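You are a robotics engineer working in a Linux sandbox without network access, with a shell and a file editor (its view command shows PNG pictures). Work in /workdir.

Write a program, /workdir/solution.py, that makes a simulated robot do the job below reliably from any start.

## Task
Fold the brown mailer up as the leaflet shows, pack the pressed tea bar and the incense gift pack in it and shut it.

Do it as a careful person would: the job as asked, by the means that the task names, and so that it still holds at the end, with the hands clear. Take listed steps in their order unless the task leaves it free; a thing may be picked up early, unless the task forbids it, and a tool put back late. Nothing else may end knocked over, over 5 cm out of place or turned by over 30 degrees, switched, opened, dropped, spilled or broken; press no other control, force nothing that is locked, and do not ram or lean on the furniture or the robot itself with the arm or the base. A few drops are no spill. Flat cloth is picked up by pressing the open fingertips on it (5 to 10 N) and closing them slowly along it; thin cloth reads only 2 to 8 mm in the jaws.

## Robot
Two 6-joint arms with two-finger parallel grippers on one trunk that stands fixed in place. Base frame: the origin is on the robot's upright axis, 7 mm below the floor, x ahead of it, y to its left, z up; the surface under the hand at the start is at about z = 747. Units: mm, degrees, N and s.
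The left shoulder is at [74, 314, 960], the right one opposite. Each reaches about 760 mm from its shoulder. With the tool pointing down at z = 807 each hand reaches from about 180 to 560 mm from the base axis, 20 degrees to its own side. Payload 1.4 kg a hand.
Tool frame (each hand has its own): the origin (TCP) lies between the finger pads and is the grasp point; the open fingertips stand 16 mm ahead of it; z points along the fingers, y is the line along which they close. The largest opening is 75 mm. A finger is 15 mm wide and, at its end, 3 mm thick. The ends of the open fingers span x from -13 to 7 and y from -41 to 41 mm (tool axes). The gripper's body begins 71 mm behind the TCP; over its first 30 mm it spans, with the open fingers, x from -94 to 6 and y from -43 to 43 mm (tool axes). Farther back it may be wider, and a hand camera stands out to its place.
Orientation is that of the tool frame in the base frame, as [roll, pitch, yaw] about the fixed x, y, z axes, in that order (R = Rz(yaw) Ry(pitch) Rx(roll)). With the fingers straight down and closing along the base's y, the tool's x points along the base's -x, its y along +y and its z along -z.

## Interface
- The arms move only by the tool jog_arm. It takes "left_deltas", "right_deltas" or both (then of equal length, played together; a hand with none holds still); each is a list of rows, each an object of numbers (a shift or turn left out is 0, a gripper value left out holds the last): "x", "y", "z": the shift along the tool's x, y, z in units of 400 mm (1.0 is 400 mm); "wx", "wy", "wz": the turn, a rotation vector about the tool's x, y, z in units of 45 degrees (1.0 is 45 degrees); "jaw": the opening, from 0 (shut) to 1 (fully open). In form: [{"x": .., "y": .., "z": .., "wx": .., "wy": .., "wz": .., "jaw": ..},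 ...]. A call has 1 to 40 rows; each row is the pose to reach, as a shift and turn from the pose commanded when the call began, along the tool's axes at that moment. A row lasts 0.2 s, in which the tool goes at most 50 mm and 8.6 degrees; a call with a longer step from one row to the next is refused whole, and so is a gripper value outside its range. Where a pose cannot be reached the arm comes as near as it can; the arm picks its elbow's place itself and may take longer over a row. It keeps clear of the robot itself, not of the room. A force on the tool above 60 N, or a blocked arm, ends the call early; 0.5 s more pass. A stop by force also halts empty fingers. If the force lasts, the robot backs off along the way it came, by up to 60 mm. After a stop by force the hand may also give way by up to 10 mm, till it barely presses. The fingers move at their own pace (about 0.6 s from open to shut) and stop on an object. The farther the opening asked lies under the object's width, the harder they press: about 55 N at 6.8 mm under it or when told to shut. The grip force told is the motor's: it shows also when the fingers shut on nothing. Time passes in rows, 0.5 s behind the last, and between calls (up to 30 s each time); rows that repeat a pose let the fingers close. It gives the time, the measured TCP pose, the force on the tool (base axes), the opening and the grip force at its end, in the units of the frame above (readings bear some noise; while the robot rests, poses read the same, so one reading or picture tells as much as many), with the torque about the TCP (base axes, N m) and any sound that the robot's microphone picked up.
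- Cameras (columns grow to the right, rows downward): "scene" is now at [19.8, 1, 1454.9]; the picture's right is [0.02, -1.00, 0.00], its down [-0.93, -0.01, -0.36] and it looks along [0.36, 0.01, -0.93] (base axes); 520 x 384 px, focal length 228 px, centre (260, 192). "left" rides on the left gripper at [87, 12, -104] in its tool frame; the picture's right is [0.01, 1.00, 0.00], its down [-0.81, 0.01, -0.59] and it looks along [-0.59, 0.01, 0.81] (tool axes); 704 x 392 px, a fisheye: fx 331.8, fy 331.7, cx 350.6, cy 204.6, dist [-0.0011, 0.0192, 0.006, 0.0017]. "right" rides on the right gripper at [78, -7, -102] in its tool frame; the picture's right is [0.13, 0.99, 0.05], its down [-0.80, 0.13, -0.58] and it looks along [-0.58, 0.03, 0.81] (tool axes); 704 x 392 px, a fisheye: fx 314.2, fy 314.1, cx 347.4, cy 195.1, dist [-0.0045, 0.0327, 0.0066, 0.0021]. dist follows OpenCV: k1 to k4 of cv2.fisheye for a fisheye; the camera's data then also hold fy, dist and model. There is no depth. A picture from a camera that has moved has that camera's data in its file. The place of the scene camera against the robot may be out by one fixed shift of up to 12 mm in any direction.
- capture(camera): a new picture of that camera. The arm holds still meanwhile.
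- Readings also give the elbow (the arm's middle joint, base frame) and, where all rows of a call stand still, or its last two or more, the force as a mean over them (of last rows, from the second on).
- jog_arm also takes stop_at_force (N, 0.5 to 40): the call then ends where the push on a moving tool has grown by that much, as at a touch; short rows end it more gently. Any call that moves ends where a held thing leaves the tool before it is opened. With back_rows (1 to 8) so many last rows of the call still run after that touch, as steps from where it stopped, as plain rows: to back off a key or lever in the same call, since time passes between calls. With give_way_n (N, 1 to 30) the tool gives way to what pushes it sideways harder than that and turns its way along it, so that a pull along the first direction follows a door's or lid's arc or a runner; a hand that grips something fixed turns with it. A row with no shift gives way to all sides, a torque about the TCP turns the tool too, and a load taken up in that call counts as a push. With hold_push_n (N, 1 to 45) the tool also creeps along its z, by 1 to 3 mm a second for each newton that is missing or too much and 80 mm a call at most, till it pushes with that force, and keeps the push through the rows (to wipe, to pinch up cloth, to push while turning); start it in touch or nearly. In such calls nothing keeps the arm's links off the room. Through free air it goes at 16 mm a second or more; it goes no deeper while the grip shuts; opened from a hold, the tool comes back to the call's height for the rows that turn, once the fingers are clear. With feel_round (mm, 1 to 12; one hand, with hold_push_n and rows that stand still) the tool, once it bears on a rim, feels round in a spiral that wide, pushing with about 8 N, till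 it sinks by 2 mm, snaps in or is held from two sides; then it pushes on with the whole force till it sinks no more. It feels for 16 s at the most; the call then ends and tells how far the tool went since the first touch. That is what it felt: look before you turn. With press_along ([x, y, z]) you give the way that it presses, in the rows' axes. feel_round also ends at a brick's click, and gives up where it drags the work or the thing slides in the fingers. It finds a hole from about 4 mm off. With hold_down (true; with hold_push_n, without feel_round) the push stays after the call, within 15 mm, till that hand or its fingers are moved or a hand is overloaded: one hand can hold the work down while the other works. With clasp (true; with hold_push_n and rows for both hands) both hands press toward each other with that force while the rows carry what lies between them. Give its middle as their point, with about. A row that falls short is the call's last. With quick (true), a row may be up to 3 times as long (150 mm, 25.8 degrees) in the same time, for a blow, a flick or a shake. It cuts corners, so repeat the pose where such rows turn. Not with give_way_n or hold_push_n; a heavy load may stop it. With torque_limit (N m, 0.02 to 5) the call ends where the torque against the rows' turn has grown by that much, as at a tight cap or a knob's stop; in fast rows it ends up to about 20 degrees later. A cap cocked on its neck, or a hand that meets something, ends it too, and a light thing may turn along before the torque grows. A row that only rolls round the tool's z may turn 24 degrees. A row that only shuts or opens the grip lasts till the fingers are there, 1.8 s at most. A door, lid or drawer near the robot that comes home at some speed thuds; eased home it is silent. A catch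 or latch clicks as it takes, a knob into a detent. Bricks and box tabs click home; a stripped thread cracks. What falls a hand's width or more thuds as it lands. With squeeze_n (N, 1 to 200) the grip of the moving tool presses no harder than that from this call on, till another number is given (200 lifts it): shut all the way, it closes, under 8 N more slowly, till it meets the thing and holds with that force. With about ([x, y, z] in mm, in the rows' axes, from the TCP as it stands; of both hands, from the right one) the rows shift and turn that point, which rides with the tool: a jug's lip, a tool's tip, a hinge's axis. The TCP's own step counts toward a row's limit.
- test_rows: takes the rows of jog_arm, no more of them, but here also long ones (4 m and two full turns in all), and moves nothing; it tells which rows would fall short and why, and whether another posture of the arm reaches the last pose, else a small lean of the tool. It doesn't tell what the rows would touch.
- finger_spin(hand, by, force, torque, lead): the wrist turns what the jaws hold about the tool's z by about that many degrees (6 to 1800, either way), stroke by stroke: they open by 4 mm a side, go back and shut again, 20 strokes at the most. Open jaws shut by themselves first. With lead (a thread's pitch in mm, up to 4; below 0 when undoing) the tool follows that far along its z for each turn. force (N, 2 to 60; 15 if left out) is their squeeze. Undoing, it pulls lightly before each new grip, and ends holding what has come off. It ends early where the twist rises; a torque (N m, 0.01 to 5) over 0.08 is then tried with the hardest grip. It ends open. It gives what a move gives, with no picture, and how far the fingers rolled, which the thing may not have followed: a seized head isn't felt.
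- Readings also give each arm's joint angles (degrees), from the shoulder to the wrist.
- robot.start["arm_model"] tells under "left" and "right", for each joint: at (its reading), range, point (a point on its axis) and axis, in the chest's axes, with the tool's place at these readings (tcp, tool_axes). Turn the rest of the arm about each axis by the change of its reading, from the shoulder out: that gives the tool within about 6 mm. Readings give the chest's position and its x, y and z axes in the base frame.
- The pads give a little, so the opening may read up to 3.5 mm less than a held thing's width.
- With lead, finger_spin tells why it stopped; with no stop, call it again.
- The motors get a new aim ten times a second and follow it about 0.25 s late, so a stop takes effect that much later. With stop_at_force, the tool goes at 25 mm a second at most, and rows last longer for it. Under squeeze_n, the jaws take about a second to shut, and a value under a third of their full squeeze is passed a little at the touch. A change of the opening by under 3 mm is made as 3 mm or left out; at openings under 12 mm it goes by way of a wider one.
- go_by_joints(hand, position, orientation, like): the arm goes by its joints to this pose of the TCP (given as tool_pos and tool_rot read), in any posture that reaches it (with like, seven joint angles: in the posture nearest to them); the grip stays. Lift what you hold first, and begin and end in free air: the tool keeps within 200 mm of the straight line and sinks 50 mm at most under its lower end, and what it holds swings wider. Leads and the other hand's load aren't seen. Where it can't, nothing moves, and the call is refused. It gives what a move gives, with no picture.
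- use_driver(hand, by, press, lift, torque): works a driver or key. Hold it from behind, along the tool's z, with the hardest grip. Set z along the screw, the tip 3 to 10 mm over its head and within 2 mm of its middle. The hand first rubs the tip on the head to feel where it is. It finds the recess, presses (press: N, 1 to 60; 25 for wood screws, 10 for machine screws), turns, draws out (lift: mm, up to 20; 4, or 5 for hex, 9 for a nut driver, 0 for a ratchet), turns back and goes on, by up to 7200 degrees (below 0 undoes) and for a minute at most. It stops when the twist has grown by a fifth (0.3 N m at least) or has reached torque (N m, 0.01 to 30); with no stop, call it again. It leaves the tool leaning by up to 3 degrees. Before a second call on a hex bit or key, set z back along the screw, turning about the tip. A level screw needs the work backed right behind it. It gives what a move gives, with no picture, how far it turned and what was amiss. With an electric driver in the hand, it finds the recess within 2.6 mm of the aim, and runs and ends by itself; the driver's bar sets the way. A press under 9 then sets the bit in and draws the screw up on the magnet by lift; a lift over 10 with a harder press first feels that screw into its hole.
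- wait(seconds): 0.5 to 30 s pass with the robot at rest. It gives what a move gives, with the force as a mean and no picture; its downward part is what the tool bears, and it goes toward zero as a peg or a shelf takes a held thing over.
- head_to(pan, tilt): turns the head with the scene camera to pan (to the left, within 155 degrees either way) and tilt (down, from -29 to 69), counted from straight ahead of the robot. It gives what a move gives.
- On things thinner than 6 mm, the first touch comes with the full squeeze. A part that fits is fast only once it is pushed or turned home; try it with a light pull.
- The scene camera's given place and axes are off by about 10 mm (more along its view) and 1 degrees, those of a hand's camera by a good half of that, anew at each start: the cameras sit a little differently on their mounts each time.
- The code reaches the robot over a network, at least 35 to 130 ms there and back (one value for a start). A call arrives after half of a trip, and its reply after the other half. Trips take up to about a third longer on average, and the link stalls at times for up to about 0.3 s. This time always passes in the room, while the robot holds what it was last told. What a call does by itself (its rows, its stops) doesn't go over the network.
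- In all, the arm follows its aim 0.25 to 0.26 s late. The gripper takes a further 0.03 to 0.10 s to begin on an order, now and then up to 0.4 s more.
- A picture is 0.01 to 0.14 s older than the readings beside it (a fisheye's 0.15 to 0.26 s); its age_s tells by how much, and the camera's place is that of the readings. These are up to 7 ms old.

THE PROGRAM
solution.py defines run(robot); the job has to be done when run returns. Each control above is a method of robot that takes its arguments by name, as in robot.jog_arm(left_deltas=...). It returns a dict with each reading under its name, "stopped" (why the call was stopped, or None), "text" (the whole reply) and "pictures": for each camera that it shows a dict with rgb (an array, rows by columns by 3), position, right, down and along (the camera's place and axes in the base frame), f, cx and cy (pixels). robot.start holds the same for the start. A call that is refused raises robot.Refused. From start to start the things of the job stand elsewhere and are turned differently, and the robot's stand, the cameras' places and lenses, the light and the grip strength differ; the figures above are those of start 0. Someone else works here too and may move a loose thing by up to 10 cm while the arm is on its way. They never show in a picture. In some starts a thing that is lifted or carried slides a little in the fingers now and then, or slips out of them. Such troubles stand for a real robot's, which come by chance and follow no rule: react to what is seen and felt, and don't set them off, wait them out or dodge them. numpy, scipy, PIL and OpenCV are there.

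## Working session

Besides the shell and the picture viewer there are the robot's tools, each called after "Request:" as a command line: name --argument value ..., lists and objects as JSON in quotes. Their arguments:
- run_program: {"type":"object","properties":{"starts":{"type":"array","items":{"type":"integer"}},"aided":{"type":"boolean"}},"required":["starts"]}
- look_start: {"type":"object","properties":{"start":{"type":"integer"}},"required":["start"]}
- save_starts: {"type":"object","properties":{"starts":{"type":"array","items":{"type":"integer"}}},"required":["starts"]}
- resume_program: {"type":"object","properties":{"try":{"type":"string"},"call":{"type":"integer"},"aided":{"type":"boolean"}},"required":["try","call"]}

Start 0 reads:
clock: 0.0
left_tool_pos: [286.2, 565.6, 959.5]
left_tool_rot: [179.1, 0.0, -179.8]
left_force: [-0.7, 0.2, -0.5]
left_torque: [0.02, 0.01, 0.01]
left_finger_gap: 75.0
left_gripper_force: 0.2
left_joint angles: [-44.3, 23.2, 0.0, 81.2, 75.0, 90.7, -44.1]
left_elbow: [148.8, 387.1, 1202.9]
right_tool_pos: [260.3, -85.7, 1009.2]
right_tool_rot: [-179.9, 0.4, -179.7]
right_force: [0.6, 0.2, 0.8]
right_torque: [-0.07, 0.01, 0.01]
right_finger_gap: 75.0
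right_gripper_force: 0.0
right_joint angles: [41.5, 11.8, 0.0, 84.8, 83.2, 90.3, 41.2]
right_elbow: [115.2, -251.0, 1218.0]
chest position: [-0.0, 0.1, 960.0]
chest axes: [[1.0, -0.0003, 0.0], [0.0003, 1.0, 0.0], [0.0, 0.0, 1.0]]
head pan, tilt: [0.9, 68.8]
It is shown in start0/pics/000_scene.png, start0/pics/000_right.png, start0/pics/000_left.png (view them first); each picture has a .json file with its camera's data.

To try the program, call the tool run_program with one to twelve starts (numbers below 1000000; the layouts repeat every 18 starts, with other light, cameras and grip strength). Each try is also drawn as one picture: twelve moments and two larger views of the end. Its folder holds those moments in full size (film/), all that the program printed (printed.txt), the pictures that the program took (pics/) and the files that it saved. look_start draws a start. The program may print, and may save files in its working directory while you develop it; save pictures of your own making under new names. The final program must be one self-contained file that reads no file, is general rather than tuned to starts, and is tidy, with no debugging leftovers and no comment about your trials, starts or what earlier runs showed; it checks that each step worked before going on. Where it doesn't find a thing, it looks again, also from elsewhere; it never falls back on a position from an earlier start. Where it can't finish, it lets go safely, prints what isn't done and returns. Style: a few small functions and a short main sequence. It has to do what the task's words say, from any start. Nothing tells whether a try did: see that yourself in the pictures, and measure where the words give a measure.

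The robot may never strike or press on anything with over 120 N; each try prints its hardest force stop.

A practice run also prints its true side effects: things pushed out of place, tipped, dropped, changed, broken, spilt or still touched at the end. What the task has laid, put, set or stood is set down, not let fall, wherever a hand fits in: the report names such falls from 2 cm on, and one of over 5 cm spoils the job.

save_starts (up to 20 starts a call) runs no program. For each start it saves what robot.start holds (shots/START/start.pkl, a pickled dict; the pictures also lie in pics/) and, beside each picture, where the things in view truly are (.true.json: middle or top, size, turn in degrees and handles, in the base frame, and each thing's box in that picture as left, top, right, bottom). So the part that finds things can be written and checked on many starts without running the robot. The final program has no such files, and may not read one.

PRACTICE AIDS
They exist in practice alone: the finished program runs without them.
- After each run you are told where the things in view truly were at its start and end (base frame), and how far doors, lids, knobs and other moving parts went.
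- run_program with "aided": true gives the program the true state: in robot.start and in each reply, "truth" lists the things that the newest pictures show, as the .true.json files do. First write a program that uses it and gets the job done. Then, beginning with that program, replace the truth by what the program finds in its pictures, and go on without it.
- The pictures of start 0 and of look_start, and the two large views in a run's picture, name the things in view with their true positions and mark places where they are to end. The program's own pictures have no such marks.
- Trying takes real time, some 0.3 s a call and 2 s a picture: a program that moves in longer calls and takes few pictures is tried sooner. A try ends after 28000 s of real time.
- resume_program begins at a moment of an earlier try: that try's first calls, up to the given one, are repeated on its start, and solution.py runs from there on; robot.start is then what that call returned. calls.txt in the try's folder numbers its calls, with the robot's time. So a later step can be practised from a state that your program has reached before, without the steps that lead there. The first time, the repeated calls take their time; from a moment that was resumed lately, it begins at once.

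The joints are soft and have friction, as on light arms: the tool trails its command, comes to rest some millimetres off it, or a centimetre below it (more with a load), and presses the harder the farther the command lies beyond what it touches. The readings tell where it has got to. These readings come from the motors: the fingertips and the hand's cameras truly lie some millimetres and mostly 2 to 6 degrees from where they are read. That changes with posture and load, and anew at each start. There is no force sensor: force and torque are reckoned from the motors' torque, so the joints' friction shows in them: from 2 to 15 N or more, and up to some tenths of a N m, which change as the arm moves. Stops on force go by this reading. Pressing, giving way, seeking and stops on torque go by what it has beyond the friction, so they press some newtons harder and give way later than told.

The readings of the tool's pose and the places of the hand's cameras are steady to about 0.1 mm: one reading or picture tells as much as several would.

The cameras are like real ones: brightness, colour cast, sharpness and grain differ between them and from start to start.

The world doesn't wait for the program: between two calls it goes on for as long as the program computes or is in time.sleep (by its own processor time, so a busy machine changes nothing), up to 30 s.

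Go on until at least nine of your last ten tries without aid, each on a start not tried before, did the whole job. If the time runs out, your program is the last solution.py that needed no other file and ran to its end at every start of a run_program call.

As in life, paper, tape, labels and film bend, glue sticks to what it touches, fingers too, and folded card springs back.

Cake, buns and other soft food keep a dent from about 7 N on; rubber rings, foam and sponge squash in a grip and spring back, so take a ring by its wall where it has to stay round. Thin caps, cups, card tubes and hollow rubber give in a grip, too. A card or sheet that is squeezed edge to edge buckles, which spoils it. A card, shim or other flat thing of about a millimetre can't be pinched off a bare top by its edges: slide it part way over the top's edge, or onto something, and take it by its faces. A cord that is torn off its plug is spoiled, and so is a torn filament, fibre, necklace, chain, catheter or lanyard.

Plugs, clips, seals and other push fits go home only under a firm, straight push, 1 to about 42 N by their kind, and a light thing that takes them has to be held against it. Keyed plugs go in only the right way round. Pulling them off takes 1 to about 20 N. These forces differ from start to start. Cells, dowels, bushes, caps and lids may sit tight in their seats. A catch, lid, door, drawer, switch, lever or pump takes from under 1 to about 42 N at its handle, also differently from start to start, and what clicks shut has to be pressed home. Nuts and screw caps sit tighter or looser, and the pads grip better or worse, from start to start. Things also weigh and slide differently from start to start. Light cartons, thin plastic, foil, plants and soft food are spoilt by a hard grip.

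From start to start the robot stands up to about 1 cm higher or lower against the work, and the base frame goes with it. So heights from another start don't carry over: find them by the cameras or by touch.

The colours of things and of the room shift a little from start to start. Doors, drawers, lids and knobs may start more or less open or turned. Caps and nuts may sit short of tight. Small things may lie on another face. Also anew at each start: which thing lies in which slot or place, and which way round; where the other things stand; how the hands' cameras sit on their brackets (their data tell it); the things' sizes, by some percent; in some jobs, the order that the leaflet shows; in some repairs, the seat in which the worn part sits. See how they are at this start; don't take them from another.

```bash
cd /workdir; ls -laR . | head -50; cat start0/pics/*.json; nproc; free -g; python3 -V
```

```text
.:
total 16
drwxr-xr-x  4 agent agent 4096 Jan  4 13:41 .
drwxr-xr-x 22 root  root  4096 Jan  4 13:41 ..
drwxr-xr-x  2 agent agent 4096 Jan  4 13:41 pics
drwxr-xr-x  3 agent agent 4096 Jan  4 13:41 start0

./pics:
total 8
drwxr-xr-x 2 agent agent 4096 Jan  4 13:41 .
drwxr-xr-x 4 agent agent 4096 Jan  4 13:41 ..

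./start0:
total 12
drwxr-xr-x 3 agent agent 4096 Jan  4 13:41 .
drwxr-xr-x 4 agent agent 4096 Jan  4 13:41 ..
drwxr-xr-x 2 agent agent 4096 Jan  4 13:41 pics

./start0/pics:
total 972
drwxr-xr-x 2 agent agent   4096 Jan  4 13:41 .
drwxr-xr-x 3 agent agent   4096 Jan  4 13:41 ..
-rw-r--r-- 1 agent agent    270 Jan  1  1970 000_left.json
-rw-r--r-- 1 agent agent 309199 Jan  1  1970 000_left.png
-rw-r--r-- 1 agent agent    271 Jan  1  1970 000_right.json
-rw-r--r-- 1 agent agent 362987 Jan  1  1970 000_right.png
-rw-r--r-- 1 agent agent    192 Jan  1  1970 000_scene.json
-rw-r--r-- 1 agent agent 295528 Jan  1  1970 000_scene.png
{"position": [198.8, 575.5, 1063.1], "right": [-0.0126, 0.9998, 0.0146], "down": [0.8096, 0.0015, 0.587], "along": [0.5868, 0.0192, -0.8094], "f": 331.8, "cx": 350.6, "cy": 204.6, "fy": 331.7, "dist": [-0.0011, 0.0192, 0.006, 0.0017], "model": "fisheye", "age_s": 0.239}{"position": [181.8, -92.2, 1111.3], "right": [-0.134, 0.9895, -0.0554], "down": [0.797, 0.1409, 0.5872], "along": [0.5888, 0.0344, -0.8075], "f": 314.2, "cx": 347.4, "cy": 195.1, "fy": 314.1, "dist": [-0.0045, 0.0327, 0.0066, 0.0021], "model": "fisheye", "age_s": 0.185}{"position": [19.8, 1.0, 1454.9], "right": [0.0152, -0.9999, 0.0], "down": [-0.9319, -0.0142, -0.3624], "along": [0.3623, 0.0055, -0.932], "f": 228.5, "cx": 260.0, "cy": 192.0, "age_s": 0.023}2
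               total        used        free      shared  buff/cache   available
Mem:               3           0           3           0           0           3
Swap:              0           0           0
Python 3.13.15
```

View /workdir/start0/pics/000_scene.png

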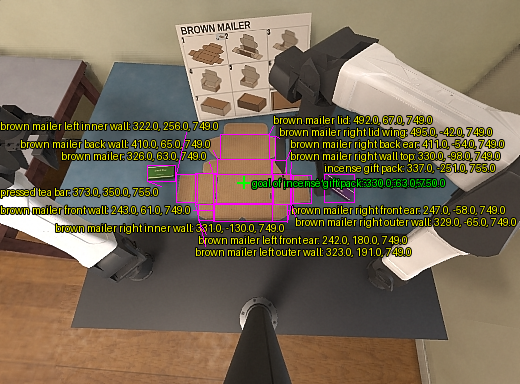

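View /workdir/start0/pics/000_right.png

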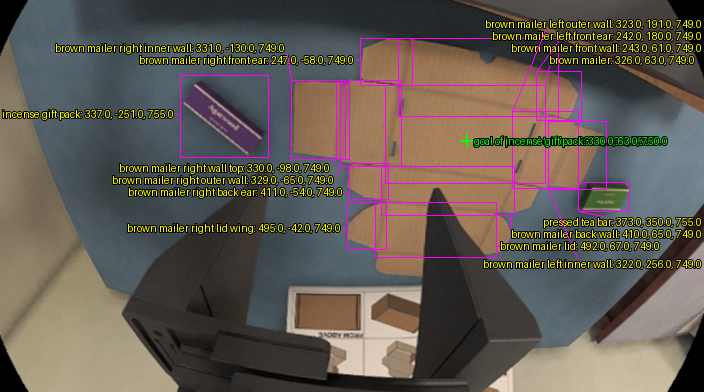

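View /workdir/start0/pics/000_left.png

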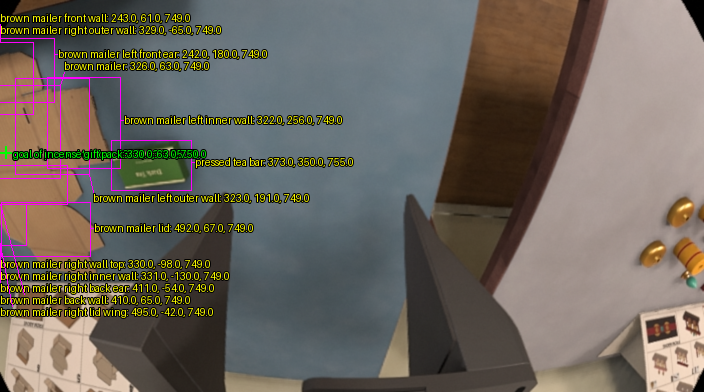

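Request:
save_starts --starts '[0,1,2,3,4,5,6,7]'

```text
shots/0: start.pkl, pics/000_scene.true.json, pics/000_right.true.json, pics/000_left.true.json
shots/1: start.pkl, pics/000_scene.true.json, pics/000_right.true.json, pics/000_left.true.json
shots/2: start.pkl, pics/000_scene.true.json, pics/000_right.true.json, pics/000_left.true.json
shots/3: start.pkl, pics/000_scene.true.json, pics/000_right.true.json, pics/000_left.true.json
shots/4: start.pkl, pics/000_scene.true.json, pics/000_right.true.json, pics/000_left.true.json
shots/5: start.pkl, pics/000_scene.true.json, pics/000_right.true.json, pics/000_left.true.json
shots/6: start.pkl, pics/000_scene.true.json, pics/000_right.true.json, pics/000_left.true.json
shots/7: start.pkl, pics/000_scene.true.json, pics/000_right.true.json, pics/000_left.true.json
```

```bash
cd /workdir; ls shots/0/pics; cat shots/0/pics/000_scene.true.json; python3 -c "
import pickle
s=pickle.load(open('shots/0/start.pkl','rb'))
for k,v in s.items():
    if k=='pictures':
        for c,p in v.items(): print(c,{a:(b if a!='rgb' else b.shape) for a,b in p.items()})
    else: print(k,v)
"; pip list 2>/dev/null
```

```text
000_left.json
000_left.png
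000_left.true.json
000_right.json
000_right.png
000_right.true.json
000_scene.json
000_scene.png
000_scene.true.json
{"time_s": 0.0, "things": [{"name": "brown mailer", "centre": [326.0, 63.0, 749.0], "size": [196.0, 108.0, 3.0], "yaw": -89.0, "tilt": 0, "foot_top_z": [747.0, 750.0], "box": [213, 174, 273, 204]}, {"name": "pressed tea bar", "centre": [373.0, 350.0, 755.0], "size": [90.0, 45.0, 16.0], "yaw": -83.0, "tilt": 0, "foot_top_z": [747.0, 763.0], "box": [147, 165, 175, 181]}, {"name": "brown mailer inside", "top": [330.0, 63.0, 750.0], "size": [152.0, 81.0], "yaw": -89.0}, {"name": "incense gift pack", "centre": [337.0, -251.0, 755.0], "size": [112.0, 35.0, 16.0], "yaw": 53.0, "tilt": 0, "foot_top_z": [747.0, 764.0], "box": [324, 174, 354, 202]}, {"name": "brown mailer right front ear", "centre": [247.0, -58.0, 749.0], "handles": [[251.0, -76.0, 749.0]], "moves": "turns", "axis": [-1.0, -0.02, 0.0], "pivot": [244.0, -34.0, 749.0], "now": -0.0, "shut_open": [90.0, 0.0], "box": [272, 204, 287, 221]}, {"name": "brown mailer right wall top", "centre": [330.0, -98.0, 749.0], "moves": "turns", "axis": [-1.0, -0.02, 0.0], "pivot": [330.0, -94.0, 749.0], "now": 0.0, "shut_open": [90.0, 0.0], "box": [290, 175, 293, 203]}, {"name": "brown mailer right outer wall", "centre": [329.0, -65.0, 749.0], "moves": "turns", "axis": [-1.0, -0.02, 0.0], "pivot": [329.0, -35.0, 749.0], "now": -0.0, "shut_open": [90.0, 0.0], "box": [272, 174, 291, 204]}, {"name": "brown mailer right inner wall", "centre": [331.0, -130.0, 749.0], "handles": [[331.0, -152.0, 749.0]], "moves": "turns", "axis": [-1.0, -0.02, 0.0], "pivot": [330.0, -101.0, 749.0], "now": 0.0, "shut_open": [90.0, 0.0], "box": [291, 175, 311, 203]}, {"name": "brown mailer front wall", "centre": [243.0, 61.0, 749.0], "moves": "turns",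 "axis": [-0.02, 1.0, 0.0], "pivot": [272.0, 62.0, 749.0], "now": 0.0, "shut_open": [90.0, 0.0], "box": [213, 203, 272, 221]}, {"name": "brown mailer right back ear", "centre": [411.0, -54.0, 749.0], "handles": [[408.0, -72.0, 749.0]], "moves": "turns", "axis": [-1.0, -0.02, 0.0], "pivot": [413.0, -30.0, 749.0], "now": 0.0, "shut_open": [90.0, 0.0], "box": [271, 160, 286, 174]}, {"name": "brown mailer back wall", "centre": [410.0, 65.0, 749.0], "moves": "turns", "axis": [0.02, -1.0, 0.0], "pivot": [380.0, 64.0, 749.0], "now": -0.0, "shut_open": [90.0, 0.0], "box": [217, 159, 272, 174]}, {"name": "brown mailer right lid wing", "centre": [495.0, -42.0, 749.0], "handles": [[506.0, -62.0, 749.0]], "moves": "turns", "axis": [-1.0, -0.02, 0.0], "pivot": [492.0, -20.0, 749.0], "now": 0.0, "shut_open": [90.0, 0.0], "box": [269, 136, 275, 159]}, {"name": "brown mailer left front ear", "centre": [242.0, 180.0, 749.0], "handles": [[245.0, 198.0, 749.0]], "moves": "turns", "axis": [1.0, 0.02, 0.0], "pivot": [240.0, 156.0, 749.0], "now": -0.0, "shut_open": [90.0, 0.0], "box": [198, 204, 214, 220]}, {"name": "brown mailer left inner wall", "centre": [322.0, 256.0, 749.0], "handles": [[321.0, 277.0, 749.0]], "moves": "turns", "axis": [1.0, 0.02, 0.0], "pivot": [323.0, 227.0, 749.0], "now": 0.0, "shut_open": [90.0, 0.0], "box": [176, 174, 197, 202]}, {"name": "brown mailer lid", "centre": [492.0, 67.0, 749.0], "moves": "turns", "axis": [0.02, -1.0, 0.0], "pivot": [439.0, 65.0, 749.0], "now": -0.0, "shut_open": [90.0, 0.0], "box": [220, 134, 269, 159]}, {"name": "brown mailer left outer wall", "centre": [323.0, 191.0, 749.0], "moves": "turns", "axis": [1.0, 0.02, 0.0], "pivot": [324.0, 161.0, 749.0], "now": -0.0, "shut_open": [90.0, 0.0], "box": [195, 173, 216, 204]}]}stopped None
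text clock: 0.0
left_tool_pos: [286.2, 565.6, 959.5]
left_tool_rot: [179.1, 0.0, -179.8]
left_force: [-0.7, 0.2, -0.5]
left_torque: [0.02, 0.01, 0.01]
left_finger_gap: 75.0
left_gripper_force: 0.2
left_joint angles: [-44.3, 23.2, 0.0, 81.2, 75.0, 90.7, -44.1]
left_elbow: [148.8, 387.1, 1202.9]
right_tool_pos: [260.3, -85.7, 1009.2]
right_tool_rot: [-179.9, 0.4, -179.7]
right_force: [0.6, 0.2, 0.8]
right_torque: [-0.07, 0.01, 0.01]
right_finger_gap: 75.0
right_gripper_force: 0.0
right_joint angles: [41.5, 11.8, 0.0, 84.8, 83.2, 90.3, 41.2]
right_elbow: [115.2, -251.0, 1218.0]
chest position: [-0.0, 0.1, 960.0]
chest axes: [[1.0, -0.0003, 0.0], [0.0003, 1.0, 0.0], [0.0, 0.0, 1.0]]
head pan, tilt: [0.9, 68.8]
clock 0.0
left_tool_pos [286.2, 565.6, 959.5]
left_tool_rot [179.1, 0.0, -179.8]
left_force [-0.7, 0.2, -0.5]
left_torque [0.02, 0.01, 0.01]
left_finger_gap 75.0
left_gripper_force 0.2
left_joint angles [-44.3, 23.2, 0.0, 81.2, 75.0, 90.7, -44.1]
left_elbow [148.8, 387.1, 1202.9]
right_tool_pos [260.3, -85.7, 1009.2]
right_tool_rot [-179.9, 0.4, -179.7]
right_force [0.6, 0.2, 0.8]
right_torque [-0.07, 0.01, 0.01]
right_finger_gap 75.0
right_gripper_force 0.0
right_joint angles [41.5, 11.8, 0.0, 84.8, 83.2, 90.3, 41.2]
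right_elbow [115.2, -251.0, 1218.0]
chest position [-0.0, 0.1, 960.0]
chest axes [[1.0, -0.0003, 0.0], [0.0003, 1.0, 0.0], [0.0, 0.0, 1.0]]
head pan, tilt [0.9, 68.8]
scene {'position': array([1.9800e+01, 1.0000e+00, 1.4549e+03]), 'right': array([ 0.0152, -0.9999,  0.    ]), 'down': array([-0.9319, -0.0142, -0.3624]), 'along': array([ 0.3623,  0.0055, -0.932 ]), 'f': 228.5, 'cx': 260.0, 'cy': 192.0, 'age_s': 0.023, 'rgb': (384, 520, 3)}
right {'position': array([ 181.8,  -92.2, 1111.3]), 'right': array([-0.134 ,  0.9895, -0.0554]), 'down': array([0.797 , 0.1409, 0.5872]), 'along': array([ 0.5888,  0.0344, -0.8075]), 'f': 314.2, 'cx': 347.4, 'cy': 195.1, 'fy': 314.1, 'dist': array([-0.0045,  0.0327,  0.0066,  0.0021]), 'model': 'fisheye', 'age_s': 0.185, 'rgb': (392, 704, 3)}
left {'position': array([ 198.8,  575.5, 1063.1]), 'right': array([-0.0126,  0.9998,  0.0146]), 'down': array([0.8096, 0.0015, 0.587 ]), 'along': array([ 0.5868,  0.0192, -0.8094]), 'f': 331.8, 'cx': 350.6, 'cy': 204.6, 'fy': 331.7, 'dist': array([-0.0011,  0.0192,  0.006 ,  0.0017]), 'model': 'fisheye', 'age_s': 0.239, 'rgb': (392, 704, 3)}
arm_model {'left': {'at': [-44.27, 23.24, 0.0, 81.17, 74.99, 90.67, -44.08], 'range': [[-148.0, 173.0], [-88.0, 118.0], [0.0, 0.0], [2.0, 175.0], [-88.0, 88.0], [2.0, 178.0], [-118.0, 118.0]], 'point': [[60.0, 300.0, -40.9], [74.3, 313.9, 0.0], [74.3, 313.9, 0.0], [148.9, 386.7, 242.6], [329.6, 562.7, 239.7], [358.4, 590.8, 166.1], [330.1, 563.8, 130.4]], 'axis': [[0.0, 0.0, -1.0], [-0.698, 0.7161, 0.0], [0.0, 0.0, 0.0], [-0.698, 0.7161, 0.0], [-0.698, 0.7161, 0.0], [0.7161, 0.698, 0.0104], [0.0007, -0.0156, 0.9999]], 'slides': [False, False, False, False, False, False, False], 'tcp': [286.0, 565.7, -0.5], 'tool_axes': [[-1.0, -0.0033, 0.0006], [-0.0033, 0.9999,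 0.0157], [-0.0007, 0.0156, -0.9999]]}, 'right': {'at': [41.46, 11.82, 0.0, 84.76, 83.2, 90.3, 41.18], 'range': [[-148.0, 173.0], [-88.0, 118.0], [0.0, 0.0], [2.0, 175.0], [-88.0, 88.0], [2.0, 178.0], [-118.0, 118.0]], 'point': [[60.0, -300.0, -40.9], [75.0, -286.7, 0.0], [75.0, -286.7, 0.0], [115.5, -250.9, 258.4], [303.1, -85.2, 289.9], [332.9, -58.9, 216.1], [303.5, -85.1, 180.6]], 'axis': [[0.0, 0.0, 1.0], [-0.6621, 0.7494, 0.0], [0.0, 0.0, 0.0], [-0.6621, 0.7494, 0.0], [-0.6621, 0.7494, 0.0], [-0.7494, -0.6621, -0.0038], [0.0063, -0.0014, -1.0]], 'slides': [False, False, False, False, False, False, False], 'tcp': [260.3, -85.5, 49.3], 'tool_axes': [[-1.0, -0.0049, -0.0063], [-0.0049, 1.0, -0.0014], [0.0063, -0.0014, -1.0]]}}
```

Request:
save_starts --starts '[8,9,10,11,12,13,14,15,16,17]'

```text
shots/8: start.pkl, pics/000_scene.true.json, pics/000_right.true.json, pics/000_left.true.json
shots/9: start.pkl, pics/000_scene.true.json, pics/000_right.true.json, pics/000_left.true.json
shots/10: start.pkl, pics/000_scene.true.json, pics/000_right.true.json, pics/000_left.true.json
shots/11: start.pkl, pics/000_scene.true.json, pics/000_right.true.json, pics/000_left.true.json
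shots/12: start.pkl, pics/000_scene.true.json, pics/000_right.true.json, pics/000_left.true.json
shots/13: start.pkl, pics/000_scene.true.json, pics/000_right.true.json, pics/000_left.true.json
shots/14: start.pkl, pics/000_scene.true.json, pics/000_right.true.json, pics/000_left.true.json
shots/15: start.pkl, pics/000_scene.true.json, pics/000_right.true.json, pics/000_left.true.json
shots/16: start.pkl, pics/000_scene.true.json, pics/000_right.true.json, pics/000_left.true.json
shots/17: start.pkl, pics/000_scene.true.json, pics/000_right.true.json, pics/000_left.true.json
```

```bash
cd /workdir; mkdir -p tmp; python3 -c "
import json,pickle,numpy as np
from PIL import Image
ims=[]
for i in range(18):
    s=pickle.load(open(f'shots/{i}/start.pkl','rb'))
    T={}
    for c in ['scene','left','right']:
        for t in json.load(open(f'shots/{i}/pics/000_{c}.true.json'))['things']: T[t['name']]=t
    print(i,s['left_tool_pos'],s['right_tool_pos'],s['head pan, tilt'], s['chest position'])
    for n,t in T.items():
        if 'moves' not in t: print('   ',n,t.get('centre',t.get('top')),t['size'],t['yaw'],t.get('foot_top_z'))
    ims.append(s['pictures']['scene']['rgb'])
for k in range(2):
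    a=np.vstack([np.hstack(ims[k*9+r*3:k*9+r*3+3]) for r in range(3)])
    Image.fromarray(a).save(f'tmp/all{k}.png')
"; python3 -c "import cv2,scipy,numpy;print(cv2.__version__,scipy.__version__,numpy.__version__)"; python3 -c "import mujoco"; python3 -c "import matplotlib"
```

```text
0 [286.2, 565.6, 959.5] [260.3, -85.7, 1009.2] [0.9, 68.8] [-0.0, 0.1, 960.0]
    brown mailer [326.0, 63.0, 749.0] [196.0, 108.0, 3.0] -89.0 [747.0, 750.0]
    pressed tea bar [373.0, 350.0, 755.0] [90.0, 45.0, 16.0] -83.0 [747.0, 763.0]
    brown mailer inside [330.0, 63.0, 750.0] [152.0, 81.0] -89.0 None
    incense gift pack [337.0, -251.0, 755.0] [112.0, 35.0, 16.0] 53.0 [747.0, 764.0]
1 [345.5, 188.6, 953.2] [318.0, -97.8, 954.1] [14.1, 63.9] [-0.1, 0.2, 959.9]
    brown mailer [406.0, -38.0, 742.0] [196.0, 108.0, 3.0] 14.0 [741.0, 744.0]
    pressed tea bar [395.0, -266.0, 749.0] [87.0, 43.0, 18.0] 169.0 [741.0, 758.0]
    brown mailer inside [405.0, -34.0, 744.0] [152.0, 81.0] 14.0 None
    incense gift pack [306.0, 420.0, 750.0] [108.0, 34.0, 18.0] -38.0 [741.0, 758.0]
2 [287.7, 428.9, 960.0] [291.9, -160.9, 989.0] [-5.0, 59.4] [0.0, -0.1, 960.0]
    brown mailer [444.0, -54.0, 750.0] [196.0, 108.0, 3.0] -170.0 [748.0, 751.0]
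    pressed tea bar [344.0, 205.0, 757.0] [92.0, 46.0, 17.0] -137.0 [748.0, 765.0]
    brown mailer inside [444.0, -58.0, 751.0] [152.0, 81.0] -170.0 None
    incense gift pack [316.0, -364.0, 757.0] [113.0, 35.0, 17.0] -124.0 [748.0, 766.0]
3 [272.1, 30.3, 984.1] [254.9, -298.5, 997.0] [-16.2, 60.9] [-0.0, 0.0, 960.1]
    brown mailer [305.0, -127.0, 742.0] [196.0, 108.0, 3.0] -110.0 [741.0, 744.0]
    pressed tea bar [335.0, -452.0, 749.0] [97.0, 48.0, 17.0] -140.0 [741.0, 757.0]
    brown mailer inside [309.0, -129.0, 744.0] [152.0, 81.0] -110.0 None
    incense gift pack [317.0, 190.0, 750.0] [118.0, 37.0, 18.0] 128.0 [741.0, 758.0]
4 [291.5, 263.9, 1005.8] [295.2, -408.1, 953.1] [13.6, 58.7] [0.1, -0.0, 960.1]
    brown mailer [379.0, 63.0, 745.0] [196.0, 108.0, 3.0] -4.0 [743.0, 746.0]
    pressed tea bar [388.0, -111.0, 751.0] [87.0, 44.0, 16.0] -11.0 [743.0, 760.0]
    brown mailer inside [379.0, 67.0, 746.0] [152.0, 81.0] -4.0 None
    incense gift pack [397.0, 395.0, 751.0] [119.0, 37.0, 16.0] 4.0 [743.0, 759.0]
5 [289.9, 167.4, 983.6] [307.6, -125.9, 978.1] [4.4, 62.3] [-0.0, 0.0, 960.0]
    brown mailer [474.0, 10.0, 732.0] [196.0, 108.0, 3.0] 140.0 [730.0, 733.0]
    pressed tea bar [391.0, -323.0, 739.0] [95.0, 47.0, 18.0] 26.0 [730.0, 748.0]
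    brown mailer inside [472.0, 6.0, 733.0] [152.0, 81.0] 140.0 None
    incense gift pack [259.0, 338.0, 739.0] [112.0, 35.0, 18.0] 53.0 [730.0, 748.0]
6 [287.1, 430.1, 1012.2] [317.8, -232.5, 997.6] [-8.0, 62.2] [-0.2, -0.2, 959.9]
    brown mailer [414.0, -38.0, 744.0] [196.0, 108.0, 3.0] 109.0 [742.0, 745.0]
    pressed tea bar [328.0, -416.0, 751.0] [86.0, 43.0, 17.0] 93.0 [743.0, 760.0]
    brown mailer inside [411.0, -40.0, 745.0] [152.0, 81.0] 109.0 None
    incense gift pack [479.0, 216.0, 751.0] [124.0, 39.0, 17.0] -154.0 [742.0, 759.0]
    leaflet [637.0, -280.0, 875.0] [420.0, 193.0, 265.0] -114.0 [742.0, 1008.0]
7 [309.3, 124.8, 946.1] [326.6, -220.5, 970.9] [-0.8, 66.5] [-0.1, 0.0, 960.1]
    brown mailer [358.0, -38.0, 736.0] [196.0, 108.0, 3.0] -77.0 [734.0, 737.0]
    pressed tea bar [445.0, -325.0, 742.0] [91.0, 46.0, 16.0] -177.0 [734.0, 750.0]
    brown mailer inside [362.0, -37.0, 737.0] [152.0, 81.0] -77.0 None
    incense gift pack [237.0, 241.0, 743.0] [121.0, 38.0, 18.0] -143.0 [734.0, 752.0]
8 [270.4, 18.6, 946.7] [381.8, -271.3, 946.6] [-10.8, 61.4] [-0.1, -0.0, 960.0]
    brown mailer [322.0, -92.0, 735.0] [196.0, 108.0, 3.0] -136.0 [734.0, 737.0]
    pressed tea bar [378.0, -376.0, 742.0] [97.0, 49.0, 17.0] -60.0 [734.0, 751.0]
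    brown mailer inside [325.0, -95.0, 737.0] [152.0, 81.0] -136.0 None
    incense gift pack [276.0, 143.0, 743.0] [117.0, 37.0, 17.0] -17.0 [734.0, 751.0]
9 [304.6, 389.8, 980.5] [202.0, -525.5, 1000.0] [-32.6, 57.5] [-0.1, -0.2, 959.9]
    brown mailer [399.0, -64.0, 736.0] [196.0, 108.0, 3.0] 174.0 [735.0, 738.0]
    pressed tea bar [393.0, 139.0, 744.0] [96.0, 48.0, 17.0] -65.0 [735.0, 752.0]
    brown mailer inside [399.0, -68.0, 738.0] [152.0, 81.0] 174.0 None
    incense gift pack [228.0, -560.0, 744.0] [115.0, 36.0, 18.0] 153.0 [735.0, 753.0]
10 [264.7, 59.7, 961.2] [300.1, -144.8, 1015.9] [0.6, 62.9] [-0.1, 0.1, 960.0]
    brown mailer [409.0, -34.0, 750.0] [196.0, 108.0, 3.0] -145.0 [748.0, 751.0]
    pressed tea bar [349.0, 276.0, 757.0] [84.0, 42.0, 17.0] 57.0 [748.0, 766.0]
    brown mailer inside [411.0, -37.0, 751.0] [152.0, 81.0] -145.0 None
    incense gift pack [490.0, -360.0, 757.0] [124.0, 39.0, 18.0] 176.0 [748.0, 767.0]
11 [283.4, 431.0, 994.7] [239.6, -494.1, 997.3] [-5.6, 68.8] [0.1, 0.0, 960.0]
    brown mailer [386.0, -73.0, 741.0] [196.0, 108.0, 3.0] -76.0 [739.0, 742.0]
    pressed tea bar [614.0, -383.0, 748.0] [87.0, 44.0, 17.0] -92.0 [739.0, 756.0]
    brown mailer inside [390.0, -72.0, 742.0] [152.0, 81.0] -76.0 None
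    incense gift pack [452.0, 282.0, 748.0] [124.0, 39.0, 18.0] 163.0 [739.0, 757.0]
12 [315.0, 348.3, 956.8] [266.2, -346.3, 1029.2] [-13.7, 64.3] [0.0, 0.2, 959.9]
    brown mailer [407.0, -257.0, 749.0] [196.0, 108.0, 3.0] 19.0 [748.0, 751.0]
    pressed tea bar [368.0, -503.0, 757.0] [84.0, 42.0, 17.0] 9.0 [748.0, 765.0]
    brown mailer inside [406.0, -253.0, 751.0] [152.0, 81.0] 19.0 None
    incense gift pack [320.0, 243.0, 756.0] [112.0, 35.0, 16.0] 13.0 [748.0, 764.0]
13 [300.7, 145.0, 979.8] [256.8, -91.0, 1008.3] [-2.2, 60.8] [0.0, -0.1, 960.2]
    brown mailer [443.0, 61.0, 744.0] [196.0, 108.0, 3.0] -100.0 [742.0, 745.0]
    pressed tea bar [401.0, 354.0, 750.0] [86.0, 43.0, 16.0] -172.0 [742.0, 758.0]
    brown mailer inside [447.0, 60.0, 745.0] [152.0, 81.0] -100.0 None
    incense gift pack [426.0, -336.0, 750.0] [123.0, 38.0, 16.0] -45.0 [742.0, 758.0]
14 [273.2, -16.4, 949.2] [299.5, -360.7, 972.9] [-23.6, 59.9] [0.0, 0.2, 960.1]
    brown mailer [350.0, -173.0, 736.0] [196.0, 108.0, 3.0] 170.0 [735.0, 738.0]
    pressed tea bar [458.0, 106.0, 743.0] [86.0, 43.0, 16.0] -69.0 [735.0, 751.0]
    brown mailer inside [349.0, -177.0, 738.0] [152.0, 81.0] 170.0 None
    incense gift pack [494.0, -427.0, 743.0] [113.0, 35.0, 16.0] -48.0 [735.0, 751.0]
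15 [346.9, 191.4, 960.2] [270.4, -453.5, 958.6] [25.3, 65.5] [0.0, -0.1, 960.2]
    brown mailer [311.0, -31.0, 749.0] [196.0, 108.0, 3.0] -88.0 [747.0, 750.0]
    pressed tea bar [225.0, 351.0, 756.0] [86.0, 43.0, 16.0] -180.0 [747.0, 764.0]
    brown mailer inside [315.0, -31.0, 750.0] [152.0, 81.0] -88.0 None
    incense gift pack [577.0, -173.0, 756.0] [115.0, 36.0, 17.0] 33.0 [747.0, 764.0]
16 [268.0, 58.2, 954.5] [205.3, -515.2, 1013.4] [-11.8, 60.5] [-0.0, -0.1, 960.1]
    brown mailer [481.0, -144.0, 743.0] [196.0, 108.0, 3.0] -88.0 [742.0, 745.0]
    pressed tea bar [489.0, -467.0, 750.0] [84.0, 42.0, 16.0] 70.0 [742.0, 758.0]
    brown mailer inside [485.0, -144.0, 745.0] [152.0, 81.0] -88.0 None
    incense gift pack [410.0, 185.0, 750.0] [120.0, 38.0, 18.0] 140.0 [742.0, 759.0]
17 [361.2, 159.5, 946.1] [365.7, -145.8, 946.0] [0.2, 57.5] [0.2, 0.0, 959.9]
    brown mailer [395.0, 37.0, 735.0] [196.0, 108.0, 3.0] -88.0 [733.0, 736.0]
    pressed tea bar [402.0, 321.0, 743.0] [87.0, 44.0, 18.0] -76.0 [733.0, 752.0]
    brown mailer inside [399.0, 37.0, 736.0] [152.0, 81.0] -88.0 None
    incense gift pack [464.0, -356.0, 742.0] [112.0, 35.0, 18.0] -45.0 [733.0, 751.0]
4.12.0 1.16.1 2.3.5Traceback (most recent call last):
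  File "<string>", line 1, in <module>
    import matplotlib
ModuleNotFoundError: No module named 'matplotlib'
```

View /workdir/tmp/all0.png

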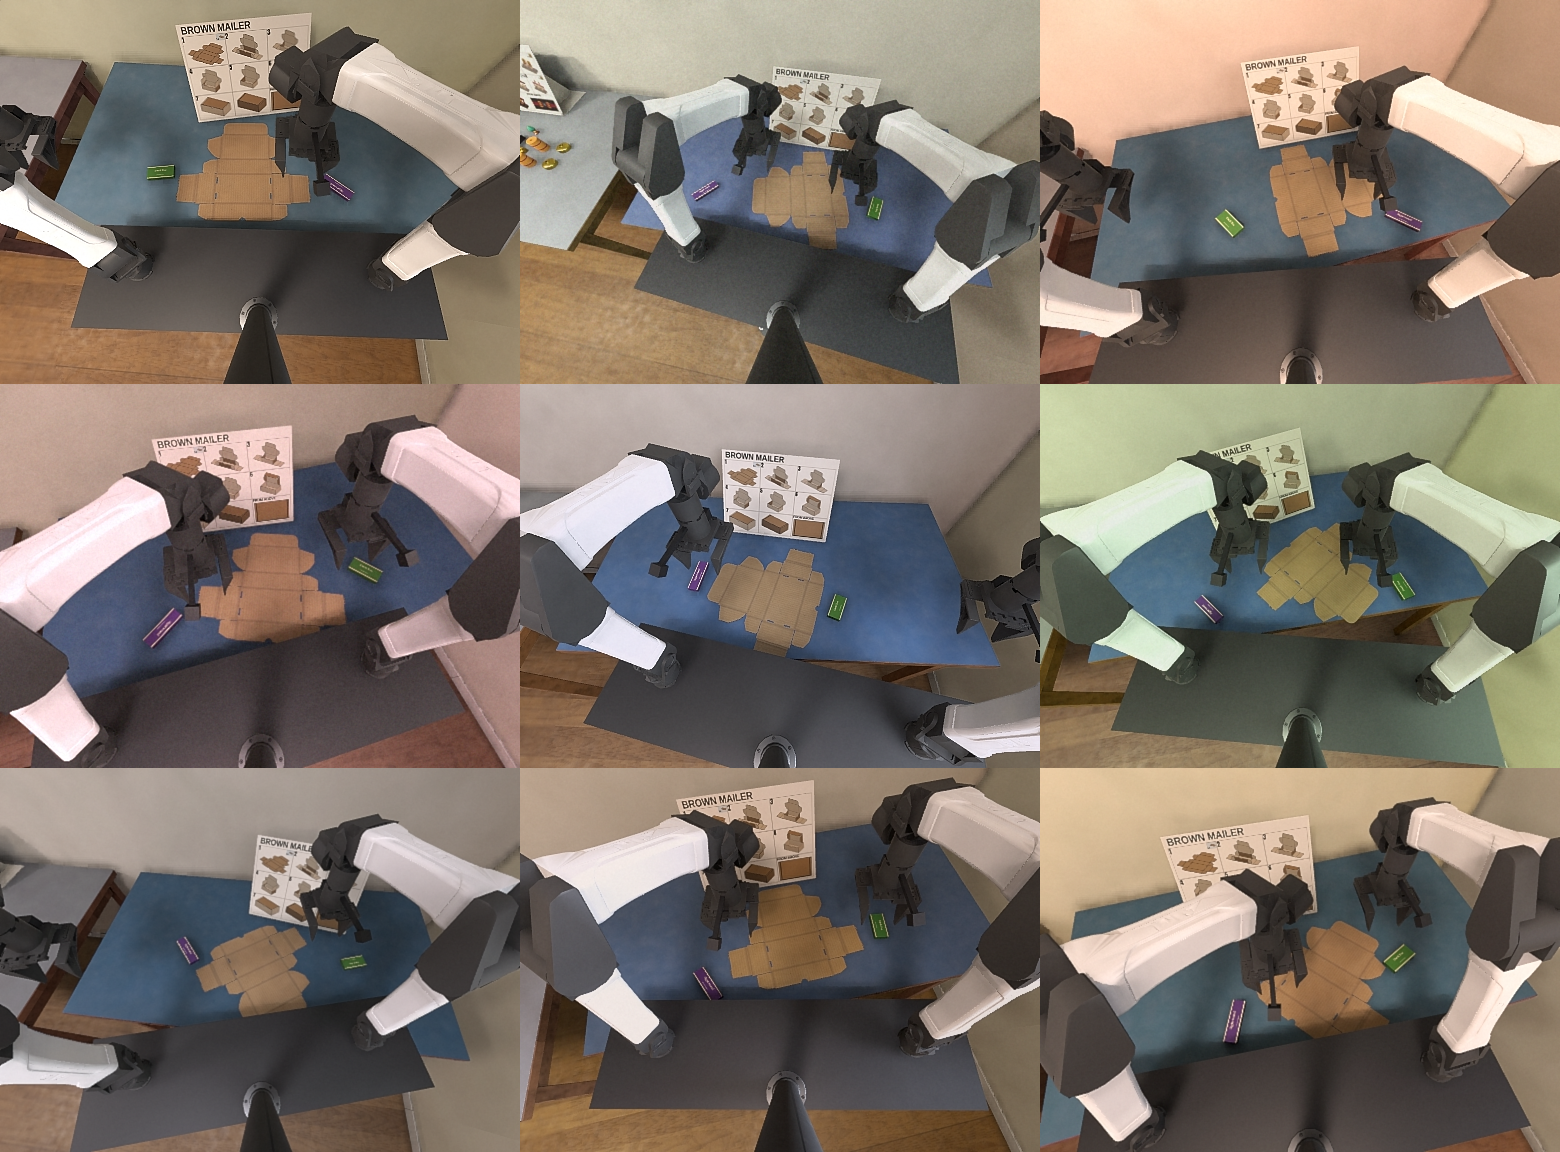

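View /workdir/tmp/all1.png

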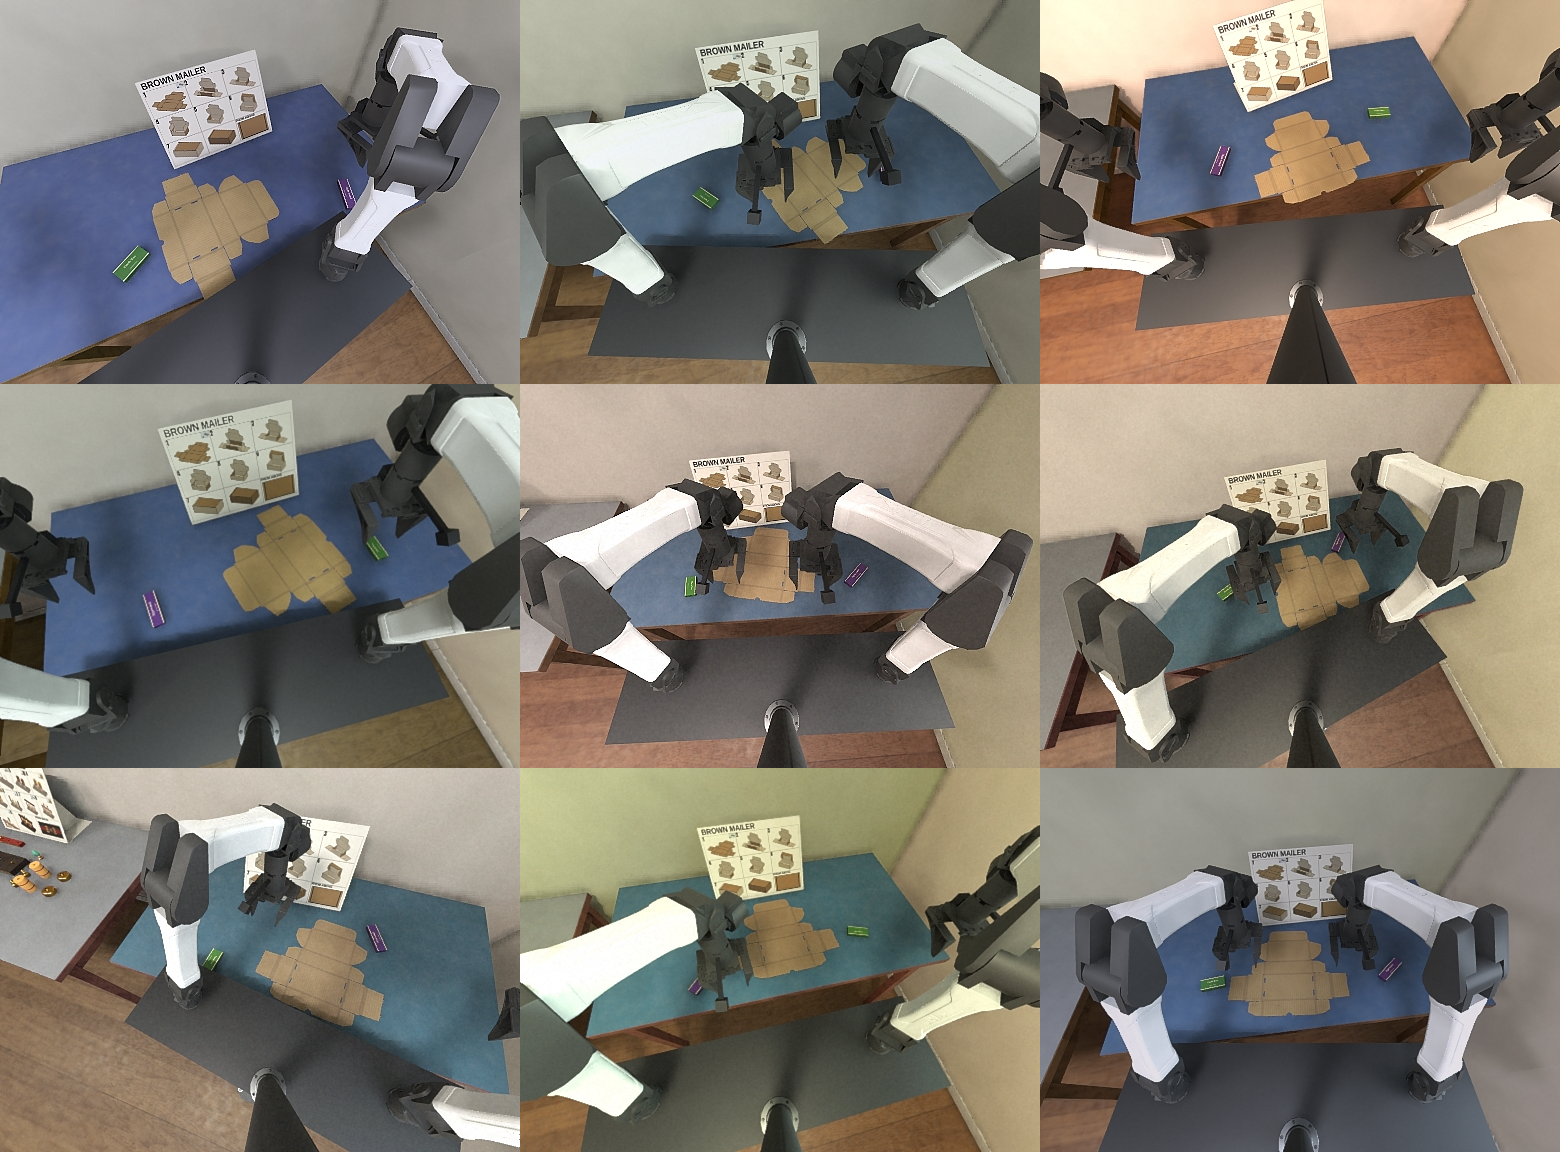

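```bash
cd /workdir; python3 -c "
import importlib.metadata as m
print(sorted((d.metadata['Name'],d.version) for d in m.distributions()))"; which gcc g++ cc; python3 -c "
import pickle,numpy as np,cv2
from PIL import Image
s=pickle.load(open('shots/0/start.pkl','rb'))
a=s['pictures']['scene']['rgb'][5:230,165:325]
Image.fromarray(cv2.resize(a,None,fx=5,fy=5,interpolation=cv2.INTER_CUBIC)).save('tmp/a.png')
"; python3 - <<'E'
import json,numpy as np
P={}
for i in range(18):
    T={}
    for c in ['scene','left','right']:
        for t in json.load(open(f'/workdir/shots/{i}/pics/000_{c}.true.json'))['things']: T[t['name']]=t
    m=T['brown mailer']
    ax=[t for t in T.values() if t['name'].endswith('front wall')]
    a=np.radians(m['yaw']);R=np.array([[np.cos(a),-np.sin(a)],[np.sin(a),np.cos(a)]])
    for n,t in T.items():
        if 'moves' in t:
            f=lambda p:(np.array(p[:2])-m['centre'][:2])@R
            P.setdefault(n,[]).append(np.r_[f(t['centre']),f(t['pivot']),f(t['handles'][0]) if 'handles' in t else [0,0],t['now'],t['shut_open']])
for n,v in sorted(P.items()): print(n,len(v),np.mean(v,0).round(1),np.std(v,0).round(1)[:7])
E
```

```text
[('PyOpenGL', '3.1.10'), ('absl-py', '2.2.2'), ('etils', '1.12.0'), ('fsspec', '2024.12.0'), ('glfw', '2.10.0'), ('importlib_resources', '6.4.4'), ('mujoco', '3.10.0'), ('numpy', '2.3.5'), ('opencv-python-headless', '4.12.0.88'), ('pillow', '12.3.0'), ('scipy', '1.16.1'), ('typing_extensions', '4.15.0'), ('zipp', '3.21.0')]
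brown mailer back wall 15 [-0.  83.5 -0.1 54.   0.   0.   0.  90.   0. ] [0.7 0.4 0.5 0.3 0.  0.  0. ]
brown mailer front wall 15 [  0.1 -83.2  -0.  -54.    0.    0.    0.   90.    0. ] [0.3 0.4 0.3 0.3 0.  0.  0. ]
brown mailer left back ear 13 [-118.5   81.9  -94.8   84.2 -137.    78.2    0.    90.     0. ] [0.8 0.5 0.7 0.5 0.7 0.7 0. ]
brown mailer left front ear 13 [-118.5  -82.2  -94.8  -84.1 -136.7  -78.3    0.    90.     0. ] [0.4 0.6 0.6 0.4 0.4 0.8 0. ]
brown mailer left inner wall 12 [-1.931e+02 -2.000e-01 -1.641e+02 -1.000e-01 -2.143e+02 -2.000e-01
  0.000e+00  9.000e+01  0.000e+00] [0.2 1.  0.4 0.9 0.3 1.1 0. ]
brown mailer left lid wing 10 [-108.4  165.8  -86.9  163.8 -128.9  176.9    0.    90.     0. ] [1.3 0.6 1.2 0.5 1.4 0.7 0. ]
brown mailer left outer wall 13 [-1.279e+02  0.000e+00 -9.830e+01  1.000e-01  0.000e+00  0.000e+00
  0.000e+00  9.000e+01  0.000e+00] [0.3 0.7 0.3 0.4 0.  0.  0. ]
brown mailer left wall top 13 [-1.608e+02 -1.000e-01 -1.573e+02 -1.000e-01  0.000e+00  0.000e+00
  0.000e+00  9.000e+01  0.000e+00] [0.5 0.8 0.3 0.8 0.  0.  0. ]
brown mailer lid 12 [ -0.2 165.5  -0.2 113.1   0.    0.    0.   90.    0. ] [1.1 0.4 0.7 0.5 0.  0.  0. ]
brown mailer right back ear 13 [118.6  82.3  94.9  84.4 136.6  78.3   0.   90.    0. ] [0.6 0.9 0.8 0.9 0.5 0.8 0. ]
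brown mailer right front ear 14 [118.6 -82.2  94.9 -84.4 137.1 -78.3   0.   90.    0. ] [0.6 0.9 0.4 0.7 0.6 0.8 0. ]
brown mailer right inner wall 12 [1.932e+02 2.000e-01 1.641e+02 2.000e-01 2.145e+02 2.000e-01 0.000e+00
 9.000e+01 0.000e+00] [0.4 1.2 0.3 1.1 0.4 1.3 0. ]
brown mailer right lid wing 11 [108.1 166.2  86.7 164.  128.6 177.1   0.   90.    0. ] [1.  0.8 1.  0.6 0.9 0.9 0. ]
brown mailer right outer wall 14 [1.281e+02 0.000e+00 9.850e+01 1.000e-01 0.000e+00 0.000e+00 0.000e+00
 9.000e+01 0.000e+00] [0.4 0.9 0.4 0.8 0.  0.  0. ]
brown mailer right wall top 13 [160.9   0.2 157.3   0.2   0.    0.    0.   90.    0. ] [0.3 1.  0.4 0.9 0.  0.  0. ]
brown mailer tuck flap 8 [-4.000e-01  2.437e+02 -2.000e-01  2.176e+02 -5.000e-01  2.618e+02
  0.000e+00  9.000e+01  0.000e+00] [1.3 0.3 1.2 0.5 1.5 0.3 0. ]which: no gcc in (/usr/local/sbin:/usr/local/bin:/usr/sbin:/usr/bin:/sbin:/bin)
which: no g++ in (/usr/local/sbin:/usr/local/bin:/usr/sbin:/usr/bin:/sbin:/bin)
which: no cc in (/usr/local/sbin:/usr/local/bin:/usr/sbin:/usr/bin:/sbin:/bin)
```

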